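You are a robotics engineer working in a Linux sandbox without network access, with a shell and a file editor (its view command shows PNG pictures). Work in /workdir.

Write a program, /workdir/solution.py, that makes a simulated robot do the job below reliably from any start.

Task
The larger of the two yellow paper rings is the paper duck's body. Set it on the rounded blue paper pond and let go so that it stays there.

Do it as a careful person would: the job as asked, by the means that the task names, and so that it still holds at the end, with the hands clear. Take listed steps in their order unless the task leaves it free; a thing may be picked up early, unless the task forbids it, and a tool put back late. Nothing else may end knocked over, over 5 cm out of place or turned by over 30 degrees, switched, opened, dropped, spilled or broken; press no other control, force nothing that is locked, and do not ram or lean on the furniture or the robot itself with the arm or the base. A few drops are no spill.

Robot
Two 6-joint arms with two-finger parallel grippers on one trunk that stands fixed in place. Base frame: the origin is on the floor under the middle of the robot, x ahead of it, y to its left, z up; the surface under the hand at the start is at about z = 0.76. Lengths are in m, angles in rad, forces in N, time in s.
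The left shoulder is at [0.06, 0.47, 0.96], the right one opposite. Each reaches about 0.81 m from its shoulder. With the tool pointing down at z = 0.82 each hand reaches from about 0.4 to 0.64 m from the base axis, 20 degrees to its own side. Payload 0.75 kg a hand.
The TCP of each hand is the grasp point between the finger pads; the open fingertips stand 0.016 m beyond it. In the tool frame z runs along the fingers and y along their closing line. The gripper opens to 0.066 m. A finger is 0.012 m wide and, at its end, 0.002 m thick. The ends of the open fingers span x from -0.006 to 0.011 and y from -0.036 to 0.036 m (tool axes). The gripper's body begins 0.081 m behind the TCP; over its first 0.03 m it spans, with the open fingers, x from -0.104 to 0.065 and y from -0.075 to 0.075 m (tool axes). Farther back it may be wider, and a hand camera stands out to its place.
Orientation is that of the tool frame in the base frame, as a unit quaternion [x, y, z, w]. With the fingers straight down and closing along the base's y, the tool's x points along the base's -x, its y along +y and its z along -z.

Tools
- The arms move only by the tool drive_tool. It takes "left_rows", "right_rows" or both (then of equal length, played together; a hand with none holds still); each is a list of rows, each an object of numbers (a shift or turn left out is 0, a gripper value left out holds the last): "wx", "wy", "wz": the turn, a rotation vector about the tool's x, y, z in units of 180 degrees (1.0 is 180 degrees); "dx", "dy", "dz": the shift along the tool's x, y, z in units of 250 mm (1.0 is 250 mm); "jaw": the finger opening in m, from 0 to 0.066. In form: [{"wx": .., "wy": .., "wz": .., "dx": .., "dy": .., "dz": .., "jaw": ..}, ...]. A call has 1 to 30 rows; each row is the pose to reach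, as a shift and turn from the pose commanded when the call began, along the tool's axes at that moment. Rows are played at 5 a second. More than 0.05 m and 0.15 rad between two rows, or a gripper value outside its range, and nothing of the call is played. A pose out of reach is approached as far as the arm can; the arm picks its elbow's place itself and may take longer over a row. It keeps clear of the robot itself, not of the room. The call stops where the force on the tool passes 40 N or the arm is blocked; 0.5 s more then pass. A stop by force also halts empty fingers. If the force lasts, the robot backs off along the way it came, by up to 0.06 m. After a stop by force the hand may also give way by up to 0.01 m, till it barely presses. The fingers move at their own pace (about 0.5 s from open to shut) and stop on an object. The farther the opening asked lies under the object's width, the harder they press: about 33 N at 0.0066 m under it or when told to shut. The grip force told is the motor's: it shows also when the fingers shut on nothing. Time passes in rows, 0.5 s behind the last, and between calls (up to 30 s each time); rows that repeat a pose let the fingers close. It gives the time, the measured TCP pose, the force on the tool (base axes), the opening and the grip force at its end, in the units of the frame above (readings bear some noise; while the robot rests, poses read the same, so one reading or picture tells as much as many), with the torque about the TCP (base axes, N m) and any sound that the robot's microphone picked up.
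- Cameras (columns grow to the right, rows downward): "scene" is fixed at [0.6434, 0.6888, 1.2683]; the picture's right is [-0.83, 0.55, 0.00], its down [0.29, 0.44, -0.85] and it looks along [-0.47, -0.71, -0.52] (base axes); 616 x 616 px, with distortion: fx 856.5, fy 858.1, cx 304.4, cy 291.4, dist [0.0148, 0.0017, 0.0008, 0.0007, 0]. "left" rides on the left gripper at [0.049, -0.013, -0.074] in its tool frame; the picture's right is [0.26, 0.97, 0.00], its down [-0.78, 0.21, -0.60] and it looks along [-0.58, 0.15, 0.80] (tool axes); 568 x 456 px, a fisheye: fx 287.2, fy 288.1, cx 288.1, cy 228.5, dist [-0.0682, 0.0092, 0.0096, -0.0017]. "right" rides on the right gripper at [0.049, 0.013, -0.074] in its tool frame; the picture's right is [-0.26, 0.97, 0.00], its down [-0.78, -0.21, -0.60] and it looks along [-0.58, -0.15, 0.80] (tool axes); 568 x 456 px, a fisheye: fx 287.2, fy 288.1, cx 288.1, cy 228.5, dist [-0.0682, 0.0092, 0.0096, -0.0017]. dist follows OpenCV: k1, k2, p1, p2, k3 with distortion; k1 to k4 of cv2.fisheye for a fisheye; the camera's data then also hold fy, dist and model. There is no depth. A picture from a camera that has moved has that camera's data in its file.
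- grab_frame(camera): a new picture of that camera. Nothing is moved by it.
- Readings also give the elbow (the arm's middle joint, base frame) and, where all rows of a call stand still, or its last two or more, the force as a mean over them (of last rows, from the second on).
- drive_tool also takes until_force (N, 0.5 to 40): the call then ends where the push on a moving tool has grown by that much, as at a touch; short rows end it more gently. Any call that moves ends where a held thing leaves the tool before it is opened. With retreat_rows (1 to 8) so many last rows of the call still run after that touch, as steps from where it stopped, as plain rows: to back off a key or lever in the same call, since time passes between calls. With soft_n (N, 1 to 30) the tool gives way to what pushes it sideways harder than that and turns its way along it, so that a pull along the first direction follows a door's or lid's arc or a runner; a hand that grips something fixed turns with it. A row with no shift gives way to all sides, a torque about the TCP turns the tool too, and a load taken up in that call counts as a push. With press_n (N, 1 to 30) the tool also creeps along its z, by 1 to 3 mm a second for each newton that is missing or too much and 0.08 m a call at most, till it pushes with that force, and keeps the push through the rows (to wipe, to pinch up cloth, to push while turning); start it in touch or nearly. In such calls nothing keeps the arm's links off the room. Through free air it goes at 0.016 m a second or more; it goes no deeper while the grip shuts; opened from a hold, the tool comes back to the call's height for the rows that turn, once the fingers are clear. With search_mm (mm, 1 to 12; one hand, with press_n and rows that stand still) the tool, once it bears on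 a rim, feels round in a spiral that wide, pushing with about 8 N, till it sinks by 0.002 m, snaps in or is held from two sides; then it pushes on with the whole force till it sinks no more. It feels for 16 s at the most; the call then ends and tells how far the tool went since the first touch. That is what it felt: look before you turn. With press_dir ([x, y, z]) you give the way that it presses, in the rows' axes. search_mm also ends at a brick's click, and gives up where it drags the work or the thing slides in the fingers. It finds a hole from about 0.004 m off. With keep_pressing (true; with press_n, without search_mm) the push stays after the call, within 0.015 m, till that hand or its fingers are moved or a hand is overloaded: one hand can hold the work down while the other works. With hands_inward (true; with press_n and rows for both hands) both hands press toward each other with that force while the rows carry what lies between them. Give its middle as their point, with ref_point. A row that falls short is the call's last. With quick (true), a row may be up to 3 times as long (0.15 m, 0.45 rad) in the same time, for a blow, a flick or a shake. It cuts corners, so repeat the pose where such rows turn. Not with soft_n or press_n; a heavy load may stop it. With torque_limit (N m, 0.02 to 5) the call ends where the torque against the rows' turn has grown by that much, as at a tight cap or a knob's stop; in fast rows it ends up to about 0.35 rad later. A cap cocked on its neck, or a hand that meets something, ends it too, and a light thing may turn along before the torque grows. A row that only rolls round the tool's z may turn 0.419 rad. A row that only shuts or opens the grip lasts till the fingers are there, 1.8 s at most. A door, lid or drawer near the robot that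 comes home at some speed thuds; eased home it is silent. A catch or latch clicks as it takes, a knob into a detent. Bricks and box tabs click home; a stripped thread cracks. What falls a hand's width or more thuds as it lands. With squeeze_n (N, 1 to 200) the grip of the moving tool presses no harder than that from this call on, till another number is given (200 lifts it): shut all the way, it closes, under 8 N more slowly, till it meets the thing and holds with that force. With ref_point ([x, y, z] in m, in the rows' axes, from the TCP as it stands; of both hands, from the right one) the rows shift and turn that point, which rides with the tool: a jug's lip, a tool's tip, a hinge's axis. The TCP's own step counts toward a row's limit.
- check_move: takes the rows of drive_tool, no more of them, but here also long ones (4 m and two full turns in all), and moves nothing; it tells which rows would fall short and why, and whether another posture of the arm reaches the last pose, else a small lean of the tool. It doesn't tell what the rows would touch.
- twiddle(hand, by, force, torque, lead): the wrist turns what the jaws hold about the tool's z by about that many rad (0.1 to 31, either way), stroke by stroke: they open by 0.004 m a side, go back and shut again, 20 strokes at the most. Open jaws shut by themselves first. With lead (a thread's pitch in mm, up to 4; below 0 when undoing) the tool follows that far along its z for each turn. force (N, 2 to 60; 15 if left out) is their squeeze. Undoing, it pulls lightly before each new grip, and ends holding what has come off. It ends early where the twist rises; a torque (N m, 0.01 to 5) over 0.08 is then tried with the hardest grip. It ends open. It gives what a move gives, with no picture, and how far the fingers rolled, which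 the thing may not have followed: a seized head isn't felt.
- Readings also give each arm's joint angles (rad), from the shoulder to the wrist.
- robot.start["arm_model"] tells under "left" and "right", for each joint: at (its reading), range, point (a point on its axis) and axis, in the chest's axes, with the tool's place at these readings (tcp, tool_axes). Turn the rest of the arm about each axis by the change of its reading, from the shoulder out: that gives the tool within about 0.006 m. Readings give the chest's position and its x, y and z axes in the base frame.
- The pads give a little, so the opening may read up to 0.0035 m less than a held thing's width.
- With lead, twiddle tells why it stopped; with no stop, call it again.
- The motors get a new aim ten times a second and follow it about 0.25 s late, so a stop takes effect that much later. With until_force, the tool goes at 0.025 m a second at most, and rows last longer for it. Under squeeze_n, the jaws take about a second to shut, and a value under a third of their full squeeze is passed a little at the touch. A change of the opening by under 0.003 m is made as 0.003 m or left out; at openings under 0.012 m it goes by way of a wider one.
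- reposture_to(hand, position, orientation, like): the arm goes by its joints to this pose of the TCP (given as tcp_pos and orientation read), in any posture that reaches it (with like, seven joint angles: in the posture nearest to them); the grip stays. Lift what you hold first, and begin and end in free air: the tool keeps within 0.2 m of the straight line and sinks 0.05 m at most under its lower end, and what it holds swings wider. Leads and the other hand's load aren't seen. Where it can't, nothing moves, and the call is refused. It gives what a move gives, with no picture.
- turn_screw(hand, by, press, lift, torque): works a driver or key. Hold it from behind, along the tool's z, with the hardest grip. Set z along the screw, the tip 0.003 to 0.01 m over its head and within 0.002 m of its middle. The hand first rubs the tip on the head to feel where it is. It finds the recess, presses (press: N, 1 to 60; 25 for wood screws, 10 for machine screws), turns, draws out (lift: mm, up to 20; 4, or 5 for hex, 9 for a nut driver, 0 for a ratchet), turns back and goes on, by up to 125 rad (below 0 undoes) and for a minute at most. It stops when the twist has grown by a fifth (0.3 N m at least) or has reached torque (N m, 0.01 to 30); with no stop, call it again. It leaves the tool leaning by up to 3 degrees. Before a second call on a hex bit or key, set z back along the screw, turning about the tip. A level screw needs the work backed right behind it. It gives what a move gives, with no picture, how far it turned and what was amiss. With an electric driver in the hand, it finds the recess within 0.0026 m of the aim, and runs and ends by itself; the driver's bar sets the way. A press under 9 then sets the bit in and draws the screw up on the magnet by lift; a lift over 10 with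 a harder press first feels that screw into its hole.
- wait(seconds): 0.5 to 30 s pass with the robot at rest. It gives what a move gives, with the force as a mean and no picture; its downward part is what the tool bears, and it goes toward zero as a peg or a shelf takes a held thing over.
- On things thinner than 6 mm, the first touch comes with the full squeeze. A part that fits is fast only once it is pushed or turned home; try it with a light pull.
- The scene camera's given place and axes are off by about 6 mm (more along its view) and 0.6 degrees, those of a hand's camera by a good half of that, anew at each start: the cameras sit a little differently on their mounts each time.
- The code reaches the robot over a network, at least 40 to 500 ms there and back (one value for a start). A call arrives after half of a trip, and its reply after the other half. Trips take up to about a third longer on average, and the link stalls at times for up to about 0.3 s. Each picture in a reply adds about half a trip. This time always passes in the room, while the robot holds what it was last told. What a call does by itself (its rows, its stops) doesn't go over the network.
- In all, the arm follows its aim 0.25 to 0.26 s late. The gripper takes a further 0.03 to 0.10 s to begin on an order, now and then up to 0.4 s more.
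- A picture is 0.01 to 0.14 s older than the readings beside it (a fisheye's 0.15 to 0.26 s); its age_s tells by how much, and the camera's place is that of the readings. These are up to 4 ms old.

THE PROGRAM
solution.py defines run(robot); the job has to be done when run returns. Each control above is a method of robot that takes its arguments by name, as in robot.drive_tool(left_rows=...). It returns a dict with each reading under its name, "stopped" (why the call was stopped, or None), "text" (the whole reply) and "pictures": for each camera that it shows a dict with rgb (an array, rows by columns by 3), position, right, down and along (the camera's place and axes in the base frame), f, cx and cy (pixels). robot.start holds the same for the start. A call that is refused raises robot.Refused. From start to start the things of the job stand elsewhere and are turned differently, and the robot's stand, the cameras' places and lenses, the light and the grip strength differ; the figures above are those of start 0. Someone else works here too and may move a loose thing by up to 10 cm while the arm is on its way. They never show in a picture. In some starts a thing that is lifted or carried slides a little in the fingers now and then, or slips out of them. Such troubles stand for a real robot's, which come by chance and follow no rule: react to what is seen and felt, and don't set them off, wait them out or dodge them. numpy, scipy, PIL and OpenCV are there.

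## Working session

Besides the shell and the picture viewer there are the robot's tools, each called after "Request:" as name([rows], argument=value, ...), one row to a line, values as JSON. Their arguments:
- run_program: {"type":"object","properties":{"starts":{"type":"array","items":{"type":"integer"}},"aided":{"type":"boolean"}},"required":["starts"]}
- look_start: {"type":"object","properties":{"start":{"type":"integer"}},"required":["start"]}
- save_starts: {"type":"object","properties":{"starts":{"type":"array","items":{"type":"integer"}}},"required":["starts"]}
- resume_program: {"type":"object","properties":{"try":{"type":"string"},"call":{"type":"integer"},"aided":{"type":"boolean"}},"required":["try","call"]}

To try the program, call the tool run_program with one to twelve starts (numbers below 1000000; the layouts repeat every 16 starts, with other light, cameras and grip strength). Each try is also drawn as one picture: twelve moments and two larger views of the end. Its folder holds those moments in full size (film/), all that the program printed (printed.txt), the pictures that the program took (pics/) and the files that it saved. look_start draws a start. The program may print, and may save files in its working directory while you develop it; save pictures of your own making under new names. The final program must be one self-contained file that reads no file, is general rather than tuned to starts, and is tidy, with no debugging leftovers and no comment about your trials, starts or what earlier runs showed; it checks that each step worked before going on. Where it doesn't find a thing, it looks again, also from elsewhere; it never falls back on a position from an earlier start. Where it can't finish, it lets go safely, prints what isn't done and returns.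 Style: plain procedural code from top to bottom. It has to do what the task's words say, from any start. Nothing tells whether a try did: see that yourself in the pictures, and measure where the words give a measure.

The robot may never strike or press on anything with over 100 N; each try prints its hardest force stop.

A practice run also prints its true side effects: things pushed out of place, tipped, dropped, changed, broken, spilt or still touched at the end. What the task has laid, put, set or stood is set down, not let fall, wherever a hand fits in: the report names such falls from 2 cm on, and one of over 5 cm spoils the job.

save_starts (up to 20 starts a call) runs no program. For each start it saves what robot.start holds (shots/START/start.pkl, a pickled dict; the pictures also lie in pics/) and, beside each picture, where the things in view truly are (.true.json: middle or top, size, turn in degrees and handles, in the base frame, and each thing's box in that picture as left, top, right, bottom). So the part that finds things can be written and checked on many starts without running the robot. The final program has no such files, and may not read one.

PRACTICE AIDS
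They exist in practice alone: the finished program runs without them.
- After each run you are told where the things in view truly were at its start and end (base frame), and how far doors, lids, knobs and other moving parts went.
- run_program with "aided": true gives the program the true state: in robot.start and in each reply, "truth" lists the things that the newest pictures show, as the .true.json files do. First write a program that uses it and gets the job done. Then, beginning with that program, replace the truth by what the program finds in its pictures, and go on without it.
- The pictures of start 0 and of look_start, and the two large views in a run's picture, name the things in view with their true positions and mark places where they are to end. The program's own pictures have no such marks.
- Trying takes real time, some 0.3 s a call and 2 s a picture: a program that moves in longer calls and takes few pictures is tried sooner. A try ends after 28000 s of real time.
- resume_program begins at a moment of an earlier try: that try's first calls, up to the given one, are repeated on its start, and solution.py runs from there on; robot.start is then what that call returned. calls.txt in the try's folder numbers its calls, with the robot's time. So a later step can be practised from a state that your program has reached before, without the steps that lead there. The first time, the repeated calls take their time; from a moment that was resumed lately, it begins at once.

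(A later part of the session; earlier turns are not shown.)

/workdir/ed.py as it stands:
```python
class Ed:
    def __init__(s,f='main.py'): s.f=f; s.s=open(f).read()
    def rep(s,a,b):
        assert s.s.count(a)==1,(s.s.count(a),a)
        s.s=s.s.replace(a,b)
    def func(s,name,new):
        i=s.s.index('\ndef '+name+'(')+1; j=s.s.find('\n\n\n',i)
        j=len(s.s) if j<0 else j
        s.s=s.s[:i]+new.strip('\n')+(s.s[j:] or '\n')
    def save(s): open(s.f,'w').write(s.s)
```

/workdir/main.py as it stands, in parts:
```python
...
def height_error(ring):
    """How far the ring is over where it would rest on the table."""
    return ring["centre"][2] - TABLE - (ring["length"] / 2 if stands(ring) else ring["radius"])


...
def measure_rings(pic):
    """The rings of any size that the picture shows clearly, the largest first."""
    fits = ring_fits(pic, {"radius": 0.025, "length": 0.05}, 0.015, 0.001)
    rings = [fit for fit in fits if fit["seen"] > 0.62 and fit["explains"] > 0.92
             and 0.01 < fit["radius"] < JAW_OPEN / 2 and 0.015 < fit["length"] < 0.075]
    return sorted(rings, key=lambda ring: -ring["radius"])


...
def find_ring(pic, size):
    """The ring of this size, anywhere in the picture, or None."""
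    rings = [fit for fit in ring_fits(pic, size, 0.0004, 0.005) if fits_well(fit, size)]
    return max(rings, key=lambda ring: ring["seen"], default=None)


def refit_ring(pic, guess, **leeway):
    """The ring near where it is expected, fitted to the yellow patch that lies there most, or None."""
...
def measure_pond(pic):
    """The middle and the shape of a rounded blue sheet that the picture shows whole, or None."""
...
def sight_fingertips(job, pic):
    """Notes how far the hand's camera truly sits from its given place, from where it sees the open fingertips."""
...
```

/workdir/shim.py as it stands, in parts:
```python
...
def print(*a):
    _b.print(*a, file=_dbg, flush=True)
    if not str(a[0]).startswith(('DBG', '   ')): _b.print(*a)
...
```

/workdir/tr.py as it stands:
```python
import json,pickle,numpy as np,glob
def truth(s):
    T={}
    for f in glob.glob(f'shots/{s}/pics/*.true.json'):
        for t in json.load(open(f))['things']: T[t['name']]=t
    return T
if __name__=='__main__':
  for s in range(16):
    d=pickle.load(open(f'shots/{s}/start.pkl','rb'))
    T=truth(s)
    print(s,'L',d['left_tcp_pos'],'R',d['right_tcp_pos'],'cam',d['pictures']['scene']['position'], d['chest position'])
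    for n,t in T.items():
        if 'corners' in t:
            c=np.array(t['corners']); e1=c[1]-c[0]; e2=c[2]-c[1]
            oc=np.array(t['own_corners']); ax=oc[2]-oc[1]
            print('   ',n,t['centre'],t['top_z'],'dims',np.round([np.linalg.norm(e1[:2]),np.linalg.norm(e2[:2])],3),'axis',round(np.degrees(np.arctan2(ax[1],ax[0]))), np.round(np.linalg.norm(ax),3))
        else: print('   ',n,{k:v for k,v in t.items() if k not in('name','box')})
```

View /tmp/v.png

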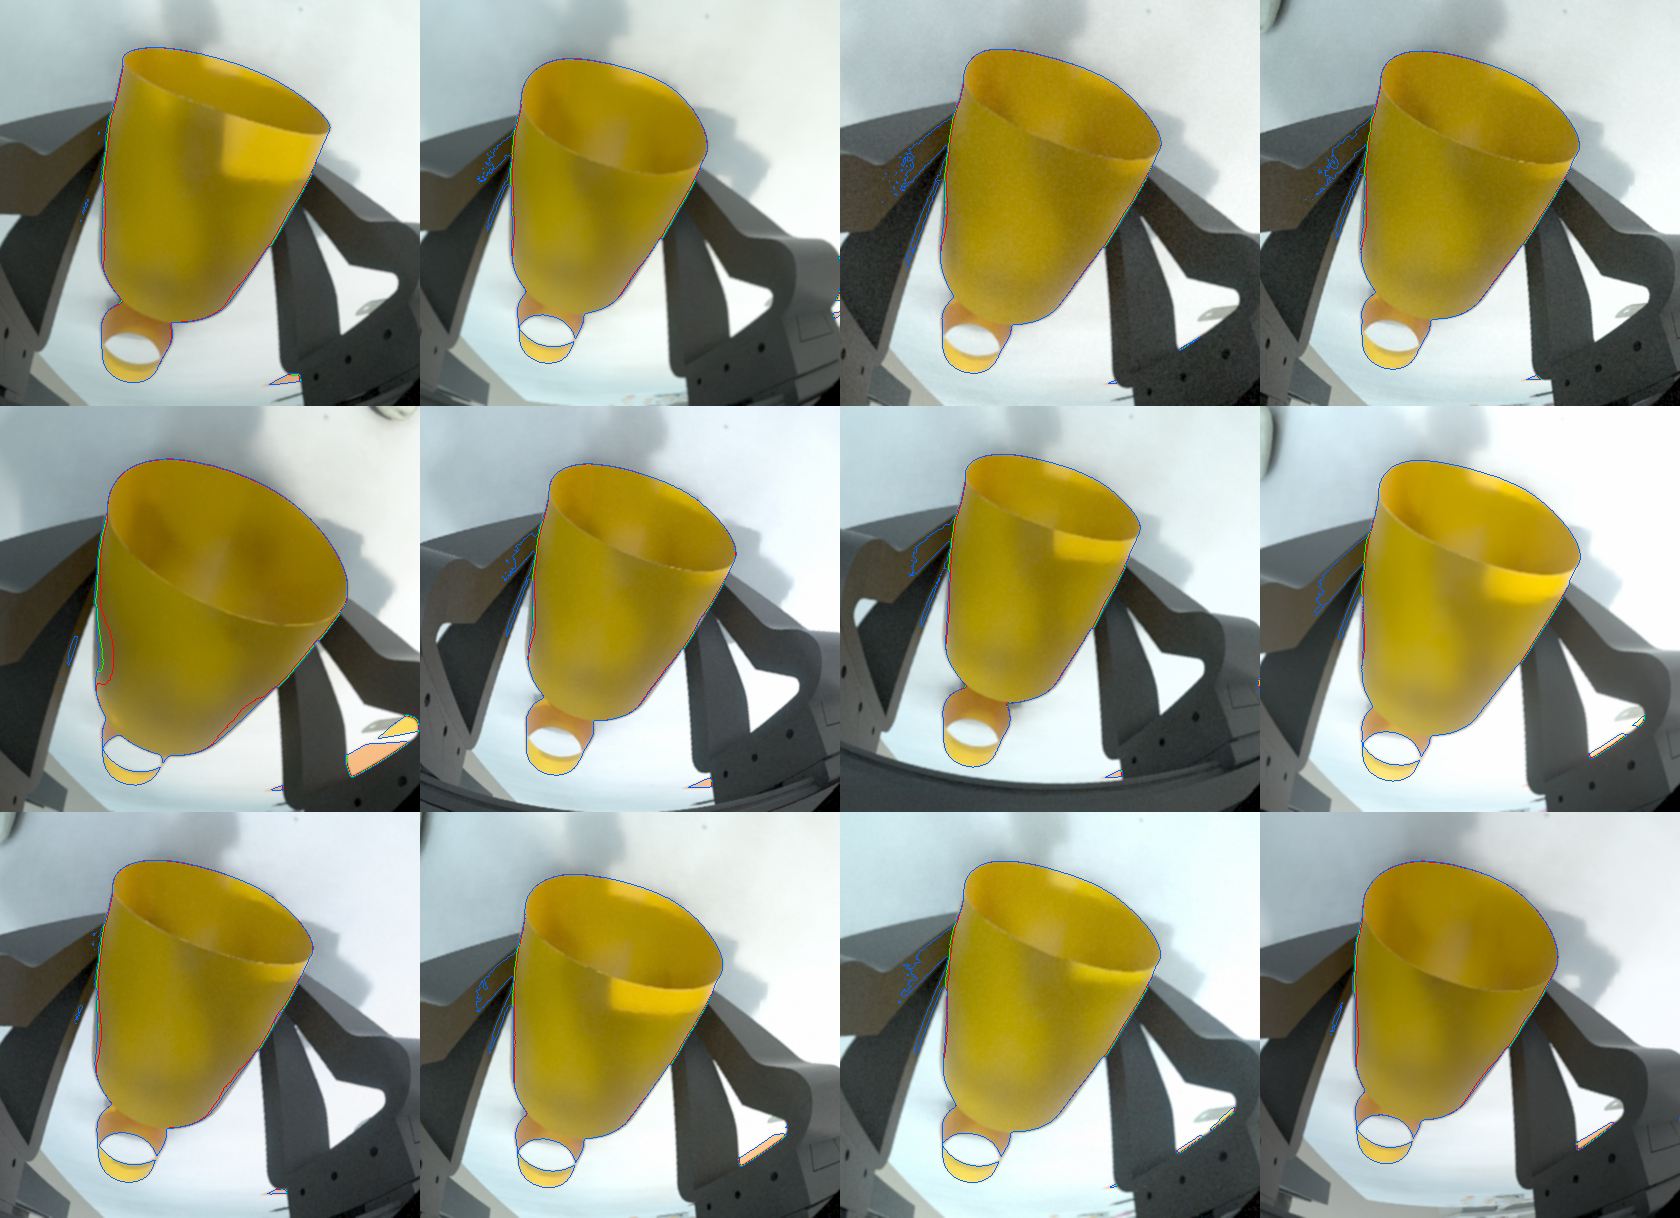

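```bash
cd /workdir && cat > v3.py <<'E'
import pickle,sys,numpy as np,cv2
import main as M
R=pickle.load(open('refits.pkl','rb'))
def mk(ch,dk):
    def colour_masks(pic):
        white = max(np.percentile(pic["rgb"].min(axis=2), 90), 20)
        rgb = cv2.GaussianBlur(pic["rgb"].astype(np.float32), (0, 0), 0.7) * max(1, 220 / white)
        rgb = (rgb * 255 / np.maximum(rgb.max(axis=2, keepdims=True), 255)).astype(np.uint8)
        hue, sat, value = cv2.split(cv2.cvtColor(rgb, cv2.COLOR_RGB2HSV))
        chroma = np.ptp(rgb, axis=2)
        yellow = (hue >= 11) & (hue <= 36) & (sat > 85) & (chroma > ch)
        blue = (hue >= 97) & (hue <= 114) & (sat > 115) & (chroma > 40)
        return yellow, blue, (value < dk) & ~yellow & ~blue
    return colour_masks
for ch,dk in ((48,90),(34,90),(34,70),(30,60)):
    M.colour_masks=mk(ch,dk)
    a=[];b=[]
    for d,i,pic,g,lee in R:
        r=M.refit_ring(pic,g,**lee)
        (b if 'pinch' in g else a).append((r['seen'],r['filled'],r['radius']/g['radius'],r['length']/g['length'],np.linalg.norm(r['centre']-g['centre'])*1000))
    print(ch,dk)
    for n,x in (('free',a),('held',b)):
        print(' ',n,np.round(np.percentile(np.array(x),[0,5,50,100],axis=0).T,2).tolist())
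E
time python v3.py
```

```text
48 90
  free [[0.29, 0.61, 0.95, 1.0], [0.89, 0.98, 0.99, 1.0], [0.99, 0.99, 1.0, 1.0], [1.0, 1.0, 1.0, 1.0], [0.17, 0.32, 1.07, 9.09]]
  held [[0.38, 0.5, 0.63, 0.77], [0.97, 0.98, 0.99, 0.99], [1.0, 1.0, 1.0, 1.0], [1.0, 1.0, 1.0, 1.0], [0.17, 0.31, 0.84, 7.58]]
34 90
  free [[0.32, 0.63, 0.95, 1.0], [0.9, 0.98, 0.99, 1.0], [0.99, 0.99, 1.0, 1.01], [1.0, 1.0, 1.0, 1.0], [0.18, 0.33, 1.11, 9.05]]
  held [[0.49, 0.53, 0.64, 0.76], [0.98, 0.98, 0.99, 0.99], [1.0, 1.0, 1.0, 1.0], [1.0, 1.0, 1.0, 1.0], [0.14, 0.29, 0.76, 6.87]]
34 70
  free [[0.71, 0.78, 1.0, 1.0], [0.98, 0.98, 0.99, 1.0], [0.99, 0.99, 1.0, 1.01], [1.0, 1.0, 1.0, 1.0], [0.18, 0.34, 1.06, 4.71]]
  held [[0.53, 0.64, 0.7, 0.8], [0.98, 0.98, 0.99, 0.99], [1.0, 1.0, 1.0, 1.0], [1.0, 1.0, 1.0, 1.0], [0.12, 0.31, 0.84, 6.86]]
30 60
  free [[0.75, 0.82, 1.0, 1.0], [0.98, 0.98, 0.99, 1.0], [0.99, 0.99, 1.0, 1.01], [1.0, 1.0, 1.0, 1.0], [0.18, 0.34, 1.04, 4.71]]
  held [[0.52, 0.65, 0.7, 0.82], [0.98, 0.98, 0.99, 0.99], [1.0, 1.0, 1.0, 1.0], [1.0, 1.0, 1.0, 1.0], [0.1, 0.3, 0.95, 6.95]]
real	0m44.268s
user	0m42.563s
sys	0m2.107s
```

```bash
cd /workdir && cat t3.py && cat > v4.py <<'E'
import pickle,sys,numpy as np,cv2,glob
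import main as M
def mk(ch,dk):
    def colour_masks(pic):
        white = max(np.percentile(pic["rgb"].min(axis=2), 90), 20)
        rgb = cv2.GaussianBlur(pic["rgb"].astype(np.float32), (0, 0), 0.7) * max(1, 220 / white)
        rgb = (rgb * 255 / np.maximum(rgb.max(axis=2, keepdims=True), 255)).astype(np.uint8)
        hue, sat, value = cv2.split(cv2.cvtColor(rgb, cv2.COLOR_RGB2HSV))
        chroma = np.ptp(rgb, axis=2)
        yellow = (hue >= 11) & (hue <= 36) & (sat > 85) & (chroma > ch)
        blue = (hue >= 97) & (hue <= 114) & (sat > 115) & (chroma > 40)
        return yellow, blue, (value < dk) & ~yellow & ~blue
    return colour_masks
for d in sorted(glob.glob('runs/007_*')):
    log=pickle.load(open(d+'/log.pkl','rb'))
    out=[]
    for dk in (90,70):
        M.colour_masks=mk(34,dk)
        job={'mount_errors':[],'readings':log[0][2]}
        n=0
        for name,kw,r in log[1:]:
            if name=='drive_tool': job['readings']=r
            if name=='grab_frame' and kw['camera']=='left' and job['readings']['left_tcp_pos'][2]>0.84:
                M.sight_fingertips(job,r['pictures']['left']); n+=1
        e=np.array(job['mount_errors'])*1000
        out.append(f"{len(e)}/{n} {np.round(np.median(e,axis=0),1)} sd {np.round(e.std(axis=0),1)}" if len(e) else 'none')
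    print(d,*out,sep=' | ')
E
python v4.py
```

```text
import pickle,time,sys,numpy as np
import main as M
from tr import truth
size={'radius':0.0292,'length':0.0564}
bad=0; two=0; n={'scene':0,'left':0,'right':0}; pn=dict(n); tm=0
for s in (17,28,36,43,44,52,25):
    d=pickle.load(open(f'shots/{s}/start.pkl','rb')); T=truth(s)
    c=np.array(T['large paper ring']['centre'][:2]); sm=np.array(T['small paper ring']['centre'][:2]); g=np.array(T['blue paper pond']['centre'][:2])
    pond=M.measure_pond(d['pictures']['scene'])
    if pond is None: print(s,'no pond')
    for cam,p in d['pictures'].items():
        t=time.time(); R=M.measure_rings(p); r=M.find_ring(p,size); tm=max(tm,time.time()-t)
        for q in R:
            e=min(np.linalg.norm(q['centre'][:2]-c),np.linalg.norm(q['centre'][:2]-sm))
            if e>0.06: print(s,cam,'false measured',q)
        if cam=='scene':
            if len(R)!=2: print(s,'scene rings',[round(q['radius'],4) for q in R])
            if r is None: print(s,'scene: not found')
        if r:
            n[cam]+=1
            if np.linalg.norm(r['centre'][:2]-c)>0.06: print(s,cam,'FALSE',r)
        if pond:
            pc=M.find_pond(p,pond)
            if pc is not None:
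                pn[cam]+=1
                if np.linalg.norm(pc-g)>0.035: print(s,cam,'pond off',pc-g)
print(n,pn,tm)
runs/007_start13 | 4/4 [-4.  -1.   1.3] sd [0.2 0.4 1. ] | 3/4 [-4.2 -0.9  1.9] sd [0.1 0.1 0.4]
runs/007_start17 | 5/6 [3.9 3.9 0.8] sd [0.3 0.8 0.8] | 4/6 [4.  4.1 1.1] sd [0.3 1.1 1.1]
runs/007_start2 | 4/4 [-3.9  0.7  5.4] sd [0.7 0.3 0.7] | 4/4 [-3.9  0.8  5.8] sd [0.7 0.4 0.7]
runs/007_start27 | 5/6 [-1.7 -0.8  2.4] sd [0.2 0.7 0.6] | 6/6 [-1.7 -0.6  2.7] sd [0.3 0.7 0.7]
runs/007_start31 | 34/36 [-5.1 -0.8 10.5] sd [0.3 0.2 0.6] | 36/36 [-5.4 -0.7 11. ] sd [0.3 0.3 0.6]
runs/007_start34 | 7/8 [ 0.9 -2.8 -1.9] sd [0.6 0.5 0.8] | 4/8 [ 0.7 -2.8 -2.2] sd [0.6 0.4 0.8]
runs/007_start36 | 7/7 [-1.7  1.3 -6.8] sd [0.6 0.5 0.5] | 7/7 [-1.4  1.4 -6.6] sd [0.5 0.6 0.7]
runs/007_start40 | 5/6 [0.6 0.2 5.9] sd [0.8 0.4 0.7] | 2/6 [-0.1  0.7  5.6] sd [1.  0.3 0. ]
runs/007_start43 | 4/4 [-3.2  1.4  2. ] sd [0.7 0.3 0.5] | 4/4 [-3.4  1.3  2.7] sd [0.8 0.2 0.7]
runs/007_start44 | 4/6 [4.1 2.1 4.3] sd [0.4 0.7 0.8] | 5/6 [4.1 2.5 4.5] sd [0.6 1.  1.2]
runs/007_start52 | 7/7 [-4.1  0.3  3.9] sd [0.5 0.2 0.8] | 4/7 [-4.   0.6  4.2] sd [0.5 0.2 0.6]
runs/007_start6 | 2/4 [0.4 3.6 1.2] sd [0.1 0.4 0.9] | 3/4 [0.7 3.8 1.1] sd [0.2 0.3 0.6]
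```

```bash
cd /workdir && python - <<'E'
from ed import Ed
e=Ed()
e.rep('def colour_masks(pic):','def colour_masks(pic, dark_below=70):')
e.rep('(sat > 85) & (chroma > 48)','(sat > 85) & (chroma > 34)')
e.rep('(value < 90) & ~yellow','(value < dark_below) & ~yellow')
e.rep('np.nonzero(colour_masks(pic)[2])','np.nonzero(colour_masks(pic, dark_below=90)[2])')
e.func('fits_well','''
def fits_well(ring, size, least_seen):
    return (ring["seen"] > least_seen and ring["filled"] > 0.92 and abs(height_error(ring)) < 0.02
            and abs(ring["radius"] / size["radius"] - 1) < 0.05 and abs(ring["length"] / size["length"] - 1) < 0.05)
''')
e.rep('if fits_well(fit, size)]','if fits_well(fit, size, 0.55)]')
e.rep('not fits_well(ring, job["size"]):','not fits_well(ring, job["size"], 0.4):')
e.save()
E
cat > t4.py <<'E'
import pickle,time,sys,numpy as np
from multiprocessing import Pool
import main as M
from tr import truth
size={'radius':0.0292,'length':0.0564}
def one(s):
    out=[]
    d=pickle.load(open(f'shots/{s}/start.pkl','rb')); T=truth(s)
    c=np.array(T['large paper ring']['centre'][:2]); sm=np.array(T['small paper ring']['centre'][:2]); g=np.array(T['blue paper pond']['centre'][:2])
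    pond=M.measure_pond(d['pictures']['scene'])
    if pond is None: out.append('no pond')
    for cam,p in d['pictures'].items():
        R=M.measure_rings(p); r=M.find_ring(p,size)
        for q in R:
            e=min(np.linalg.norm(q['centre'][:2]-c),np.linalg.norm(q['centre'][:2]-sm))
            if e>0.06: out.append(f'{cam} FALSE measured {q}')
        out.append(f"{cam} {[(round(q['radius']*1000,1),round(q['length']*1000,1)) for q in R]} {'found' if r else '-'}")
        if r and np.linalg.norm(r['centre'][:2]-c)>0.06: out.append(f'{cam} FALSE {r}')
    return s,out
if __name__=='__main__':
    with Pool(2) as p:
        for s,o in p.imap(one,range(56)): print(s,*o,sep=' | ')
E
time python t4.py | sed 's/np.float64//g'
```

```text
0 | scene [((29.4), (57.3)), ((23.2), (55.5))] found | right [((22.2), (53.5))] - | left [] -
1 | scene [((29.1), (56.7)), ((22.8), (55.1))] found | right [((22.4), (53.8))] - | left [((28.4), (57.3))] found
2 | scene [((28.8), (55.5)), ((22.7), (54.4))] found | right [((23.2), (54.7))] - | left [((28.0), (39.9))] found
3 | no pond | scene [((29.2), (56.7)), ((23.1), (54.8))] found | right [((28.3), (56.4)), ((23.0), (54.0))] found | left [((28.7), (56.7))] found
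4 | scene [((29.8), (56.5)), ((23.5), (54.7))] found | right [((22.6), (53.2))] - | left [((28.9), (56.9))] found
5 | scene [((29.6), (56.0))] found | right [((29.8), (58.0)), ((23.2), (55.5))] found | left [((27.4), (55.1))] found
6 | scene [((29.3), (56.2)), ((23.1), (54.1))] found | right [((28.8), (57.2)), ((23.2), (55.2))] found | left [] -
7 | scene [((29.7), (56.3)), ((26.7), (54.2))] found | right [((29.2), (56.9)), ((22.5), (54.1))] found | left [] -
8 | scene [((30.0), (56.8)), ((23.8), (55.5))] found | right [((28.7), (56.7)), ((23.3), (55.5))] found | left [((28.9), (57.3))] found
9 | scene [((29.0), (55.6)), ((22.9), (53.9))] found | right [((29.3), (57.5)), ((22.8), (54.8))] found | left [((27.4), (54.6)), ((20.7), (49.8))] found
10 | scene [((29.1), (55.0)), ((22.9), (54.0))] found | right [((28.2), (55.7))] found | left [] -
11 | no pond | scene [((29.6), (56.9)), ((23.5), (55.4))] found | right [((22.2), (53.2))] - | left [] -
12 | scene [((29.5), (57.0)), ((23.1), (55.7))] found | right [((22.8), (53.9))] - | left [((27.2), (39.8))] found
13 | scene [((29.7), (57.1)), ((23.6), (55.3))] found | right [] - | left [] -
14 | scene [((29.1), (56.1))] found | right [] - | left [] -
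15 | scene [((28.6), (56.1)), ((23.1), (53.7))] found | right [((29.4), (57.8)), ((23.4), (55.6))] found | left [] -
16 | scene [((29.2), (56.2)), ((23.2), (53.9))] found | right [((29.2), (57.0)), ((23.2), (54.9))] found | left [] -
17 | scene [] found | right [((21.8), (52.2))] - | left [] -
18 | scene [((29.2), (56.3)), ((23.3), (54.7))] found | right [] - | left [((28.4), (57.1))] found
19 | scene [((28.8), (56.2)), ((22.9), (53.8))] found | right [((23.4), (54.8))] - | left [] -
20 | scene [((29.0), (56.4)), ((23.3), (54.2))] found | right [((23.8), (53.4))] - | left [((29.3), (51.0))] found
21 | scene [((28.7), (56.1)), ((22.7), (54.1))] found | right [((22.5), (54.1))] - | left [((27.4), (54.4))] -
22 | scene [((29.5), (56.0)), ((23.6), (54.5))] found | right [((28.5), (56.6)), ((22.1), (56.1))] found | left [] -
23 | scene [((29.3), (56.3)), ((23.6), (53.9))] found | right [((22.6), (54.9))] - | left [] -
24 | scene [((29.1), (55.7)), ((23.3), (53.8))] found | right [] found | left [((27.9), (56.2))] found
25 | scene [((28.4), (54.9)), ((22.5), (53.1))] found | right [((23.7), (56.6))] - | left FALSE measured {'radius': (0.02430954248025575), 'length': (0.026408673957343462), 'centre': array([0.33302734, 0.01326351, 0.78430125]), 'axis': array([ 0.95357669, -0.30040641,  0.02115361]), 'seen': (0.74), 'explains': (0.9827586206896551), 'filled': (0.9359534206695779)} | left [((26.7), (53.1)), ((24.3), (26.4))] -
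26 | scene [((29.1), (55.6)), ((23.1), (53.8))] found | right [((28.7), (58.0)), ((23.3), (56.3))] found | left [] -
27 | scene [((29.4), (55.9))] found | right [((21.7), (52.2))] - | left [((28.3), (55.8))] found
28 | scene [((29.2), (56.9)), ((22.8), (55.6))] found | right [((23.0), (50.0))] - | left [] -
29 | no pond | scene [((29.1), (55.9)), ((23.1), (54.9))] found | right [((22.1), (53.3))] - | left [] -
30 | scene [((29.1), (55.3))] found | right [((27.4), (54.1)), ((22.3), (52.8))] found | left [] -
31 | no pond | scene [((29.4), (56.3))] found | right [] - | left [((28.3), (53.4))] found
32 | scene [((29.6), (55.9))] found | right [] - | left [] -
33 | scene [((28.5), (56.1)), ((22.8), (54.0))] found | right [] found | left [] -
34 | no pond | scene [((29.6), (57.2)), ((23.4), (55.5))] found | right [((28.6), (56.8)), ((23.1), (55.4))] found | left [((28.1), (56.2))] found
35 | scene [((28.8), (55.2)), ((26.0), (52.3))] found | right [((22.5), (53.4))] - | left [((28.6), (56.8)), ((26.1), (29.7))] found
36 | no pond | scene [((28.9), (56.5)), ((22.9), (54.8))] found | right [((23.1), (54.6))] - | left [((28.3), (55.2)), ((22.4), (50.6))] found
37 | scene [((28.9), (55.8)), ((23.2), (54.6))] found | right [((22.0), (52.7))] - | left [] -
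38 | scene [((29.3), (57.1)), ((23.5), (55.4))] found | right [((28.5), (56.6))] found | left [((27.3), (55.3))] found
39 | scene [((29.4), (56.3)), ((23.5), (55.6))] found | right [((22.0), (52.9))] - | left [] -
40 | no pond | scene [((29.5), (56.7)), ((23.2), (54.7))] found | right [((28.6), (56.5)), ((23.1), (54.7))] found | left [((29.4), (59.7))] found
41 | scene [((28.7), (55.4))] found | right [((28.7), (51.5)), ((22.6), (54.2))] found | left [] -
42 | scene [((29.3), (56.4))] found | right [] - | left [] -
43 | no pond | scene [((29.3), (56.5))] found | right [((22.3), (54.4))] - | left [((25.2), (35.1))] found
44 | no pond | scene [] - | right [((23.3), (55.6))] - | left [] -
45 | scene [((29.7), (56.8))] found | right [] - | left [((30.8), (50.8))] found
46 | scene [((29.8), (58.3)), ((23.5), (55.6))] found | right [((29.2), (56.7)), ((23.3), (55.0))] found | left [] -
47 | scene [((29.7), (56.5))] found | right [((23.1), (54.7))] - | left [] -
48 | scene [((29.3), (56.6)), ((23.0), (54.4))] found | right [((29.1), (56.8)), ((23.1), (54.6))] found | left [] -
49 | scene [((29.5), (55.8))] found | right [((22.4), (52.9))] - | left [((28.6), (57.0)), ((26.6), (29.7))] found
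50 | scene [((29.9), (57.7)), ((23.7), (56.1))] found | right [((27.9), (55.0)), ((22.1), (55.1))] found | left [((28.7), (57.3))] found
51 | scene [((29.0), (56.2)), ((23.0), (54.6))] found | right [((22.9), (53.5))] - | left [] -
52 | no pond | scene [((28.5), (55.5)), ((22.5), (53.4))] found | right [((23.0), (54.7))] - | left [((29.0), (57.9))] found
53 | scene [((28.8), (55.1)), ((23.1), (52.7))] found | right [((22.3), (53.8))] - | left [] -
54 | scene [((29.4), (57.0)), ((23.3), (55.4))] found | right [((22.8), (54.4))] - | left [] -
55 | scene [((29.4), (56.8)), ((23.4), (55.7))] found | right [((22.4), (54.0))] - | left [] -
real	1m41.704s
user	3m5.976s
sys	0m1.332s
```

```bash
cd /workdir && cat > t5.py <<'E'
import pickle,time,sys,numpy as np
from multiprocessing import Pool
import main as M
from tr import truth
def one(s):
    out=[]
    d=pickle.load(open(f'shots/{s}/start.pkl','rb')); T=truth(s)
    c=np.array(T['large paper ring']['centre'][:2]); sm=np.array(T['small paper ring']['centre'][:2])
    for cam,p in d['pictures'].items():
        for q in M.measure_rings(p):
            big=np.linalg.norm(q['centre'][:2]-c)<np.linalg.norm(q['centre'][:2]-sm)
            out.append((s,cam,big,q['radius']/(0.0292 if big else 0.0232),q['length']/(0.0564 if big else .0547),q['seen'],q['explains'],q['filled']))
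    return out
if __name__=='__main__':
    with Pool(2) as p: R=sum(p.map(one,range(56)),[])
    pickle.dump(R,open('meas.pkl','wb'))
    for r in sorted(R,key=lambda r:r[5])[:60]: print(r[:3],np.round(r[3:],2),'BAD' if max(abs(r[3]-1),abs(r[4]-1))>0.07 else '')
    print([(r[:3],np.round(r[3:],2).tolist()) for r in sorted(R,key=lambda r:r[5])[60:] if max(abs(r[3]-1),abs(r[4]-1))>0.06])
E
python t5.py | sed 's/np.True_/big/g;s/np.False_/small/g'
```

```text
(20, 'left', big) [1.   0.9  0.63 0.98 0.98] BAD
(2, 'left', big) [0.96 0.71 0.64 0.95 0.96] BAD
(41, 'right', big) [0.98 0.91 0.64 1.   0.98] BAD
(12, 'left', big) [0.93 0.7  0.65 0.94 0.95] BAD
(50, 'right', small) [0.95 1.01 0.66 1.   0.97] 
(45, 'left', big) [1.05 0.9  0.67 1.   0.97] BAD
(35, 'scene', small) [1.12 0.96 0.68 1.   0.96] BAD
(1, 'scene', small) [0.98 1.01 0.69 1.   0.95] 
(7, 'scene', small) [1.15 0.99 0.69 1.   0.95] BAD
(26, 'right', small) [1.   1.03 0.69 1.   0.96] 
(43, 'left', big) [0.86 0.62 0.69 0.93 0.96] BAD
(44, 'right', small) [1.01 1.02 0.69 1.   0.97] 
(49, 'left', small) [1.14 0.54 0.69 0.97 0.95] BAD
(28, 'right', small) [0.99 0.91 0.7  1.   0.97] BAD
(29, 'right', small) [0.95 0.97 0.71 1.   0.97] 
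(41, 'right', small) [0.98 0.99 0.71 1.   0.98] 
(53, 'scene', small) [1.   0.96 0.71 1.   0.98] 
(31, 'left', big) [0.97 0.95 0.73 1.   0.97] 
(35, 'left', small) [1.12 0.54 0.73 1.   0.94] BAD
(49, 'right', small) [0.97 0.97 0.73 1.   0.98] 
(20, 'right', small) [1.03 0.98 0.74 0.98 0.98] 
(25, 'left', big) [0.83 0.47 0.74 0.98 0.94] BAD
(27, 'left', big) [0.97 0.99 0.74 1.   0.97] 
(47, 'right', small) [0.99 1.   0.74 1.   0.97] 
(15, 'scene', small) [1.   0.98 0.75 1.   0.96] 
(22, 'right', small) [0.95 1.03 0.75 0.93 0.94] 
(34, 'right', small) [1.   1.01 0.75 1.   0.97] 
(3, 'left', big) [0.98 1.01 0.76 1.   0.97] 
(4, 'scene', small) [1.01 1.   0.76 1.   0.98] 
(16, 'scene', small) [1.   0.99 0.76 1.   0.97] 
(24, 'scene', small) [1.01 0.98 0.76 1.   0.97] 
(25, 'right', small) [1.02 1.03 0.76 0.95 0.95] 
(36, 'left', small) [0.96 0.93 0.76 1.   0.96] BAD
(50, 'scene', small) [1.02 1.03 0.76 1.   0.98] 
(55, 'scene', small) [1.01 1.02 0.76 1.   0.98] 
(22, 'scene', small) [1.02 1.   0.77 1.   0.97] 
(35, 'right', small) [0.97 0.98 0.77 1.   0.96] 
(37, 'scene', small) [1.   1.   0.77 1.   0.98] 
(39, 'scene', small) [1.01 1.02 0.77 1.   0.96] 
(51, 'scene', small) [0.99 1.   0.77 1.   0.98] 
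(7, 'scene', big) [1.02 1.   0.78 1.   0.98] 
(9, 'scene', small) [0.99 0.98 0.78 1.   0.97] 
(13, 'scene', small) [1.02 1.01 0.78 1.   0.96] 
(15, 'scene', big) [0.98 0.99 0.78 1.   0.97] 
(16, 'scene', big) [1.   1.   0.78 1.   0.96] 
(20, 'scene', small) [1.   0.99 0.78 1.   0.97] 
(22, 'scene', big) [1.01 0.99 0.78 1.   0.97] 
(26, 'scene', small) [1.   0.98 0.78 1.   0.97] 
(35, 'scene', big) [0.99 0.98 0.78 1.   0.98] 
(10, 'scene', big) [1.   0.98 0.79 1.   0.97] 
(10, 'scene', small) [0.99 0.99 0.79 1.   0.96] 
(13, 'scene', big) [1.02 1.01 0.79 1.   0.97] 
(17, 'right', small) [0.94 0.95 0.79 1.   0.98] 
(18, 'scene', small) [1.01 1.   0.79 1.   0.96] 
(25, 'scene', big) [0.97 0.97 0.79 1.   0.96] 
(26, 'scene', big) [1.   0.99 0.79 1.   0.97] 
(37, 'scene', big) [0.99 0.99 0.79 1.   0.97] 
(38, 'scene', small) [1.01 1.01 0.79 1.   0.95] 
(39, 'scene', big) [1.01 1.   0.79 1.   0.98] 
(48, 'scene', small) [0.99 0.99 0.79 1.   0.96] 
[((27, 'right', small), [0.93, 0.95, 0.82, 1.0, 0.97]), ((21, 'left', big), [0.94, 0.96, 0.97, 1.0, 0.96]), ((5, 'left', big), [0.94, 0.98, 1.0, 1.0, 0.96]), ((9, 'left', big), [0.94, 0.97, 1.0, 1.0, 0.96]), ((9, 'left', small), [0.89, 0.91, 1.0, 1.0, 0.94]), ((25, 'left', big), [0.91, 0.94, 1.0, 1.0, 0.95]), ((30, 'right', big), [0.94, 0.96, 1.0, 1.0, 0.97]), ((38, 'left', big), [0.94, 0.98, 1.0, 1.0, 0.96])]
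```

```bash
cd /workdir && python - <<'E'
from ed import Ed
e=Ed()
e.rep('fit["seen"] > 0.62 and','fit["seen"] > 0.72 and')
e.rep('''                same = [ring for ring in scene_rings if abs(ring["radius"] / rings[0]["radius"] - 1) < 0.12
                        and np.linalg.norm(ring["centre"] - rings[0]["centre"]) < 0.07]
                job["ring"] = same[-1] if same else rings[0]
''','''                large = [ring for ring in scene_rings if ring["radius"] > 0.88 * rings[0]["radius"]]
                job["ring"] = max(large, key=lambda ring: ring["radius"], default=rings[0])
''')
e.save()
E
cat main.py shim.py > solution.py; python -c "import solution"; rm -f dbg.txt
```

```text
(no output)
```

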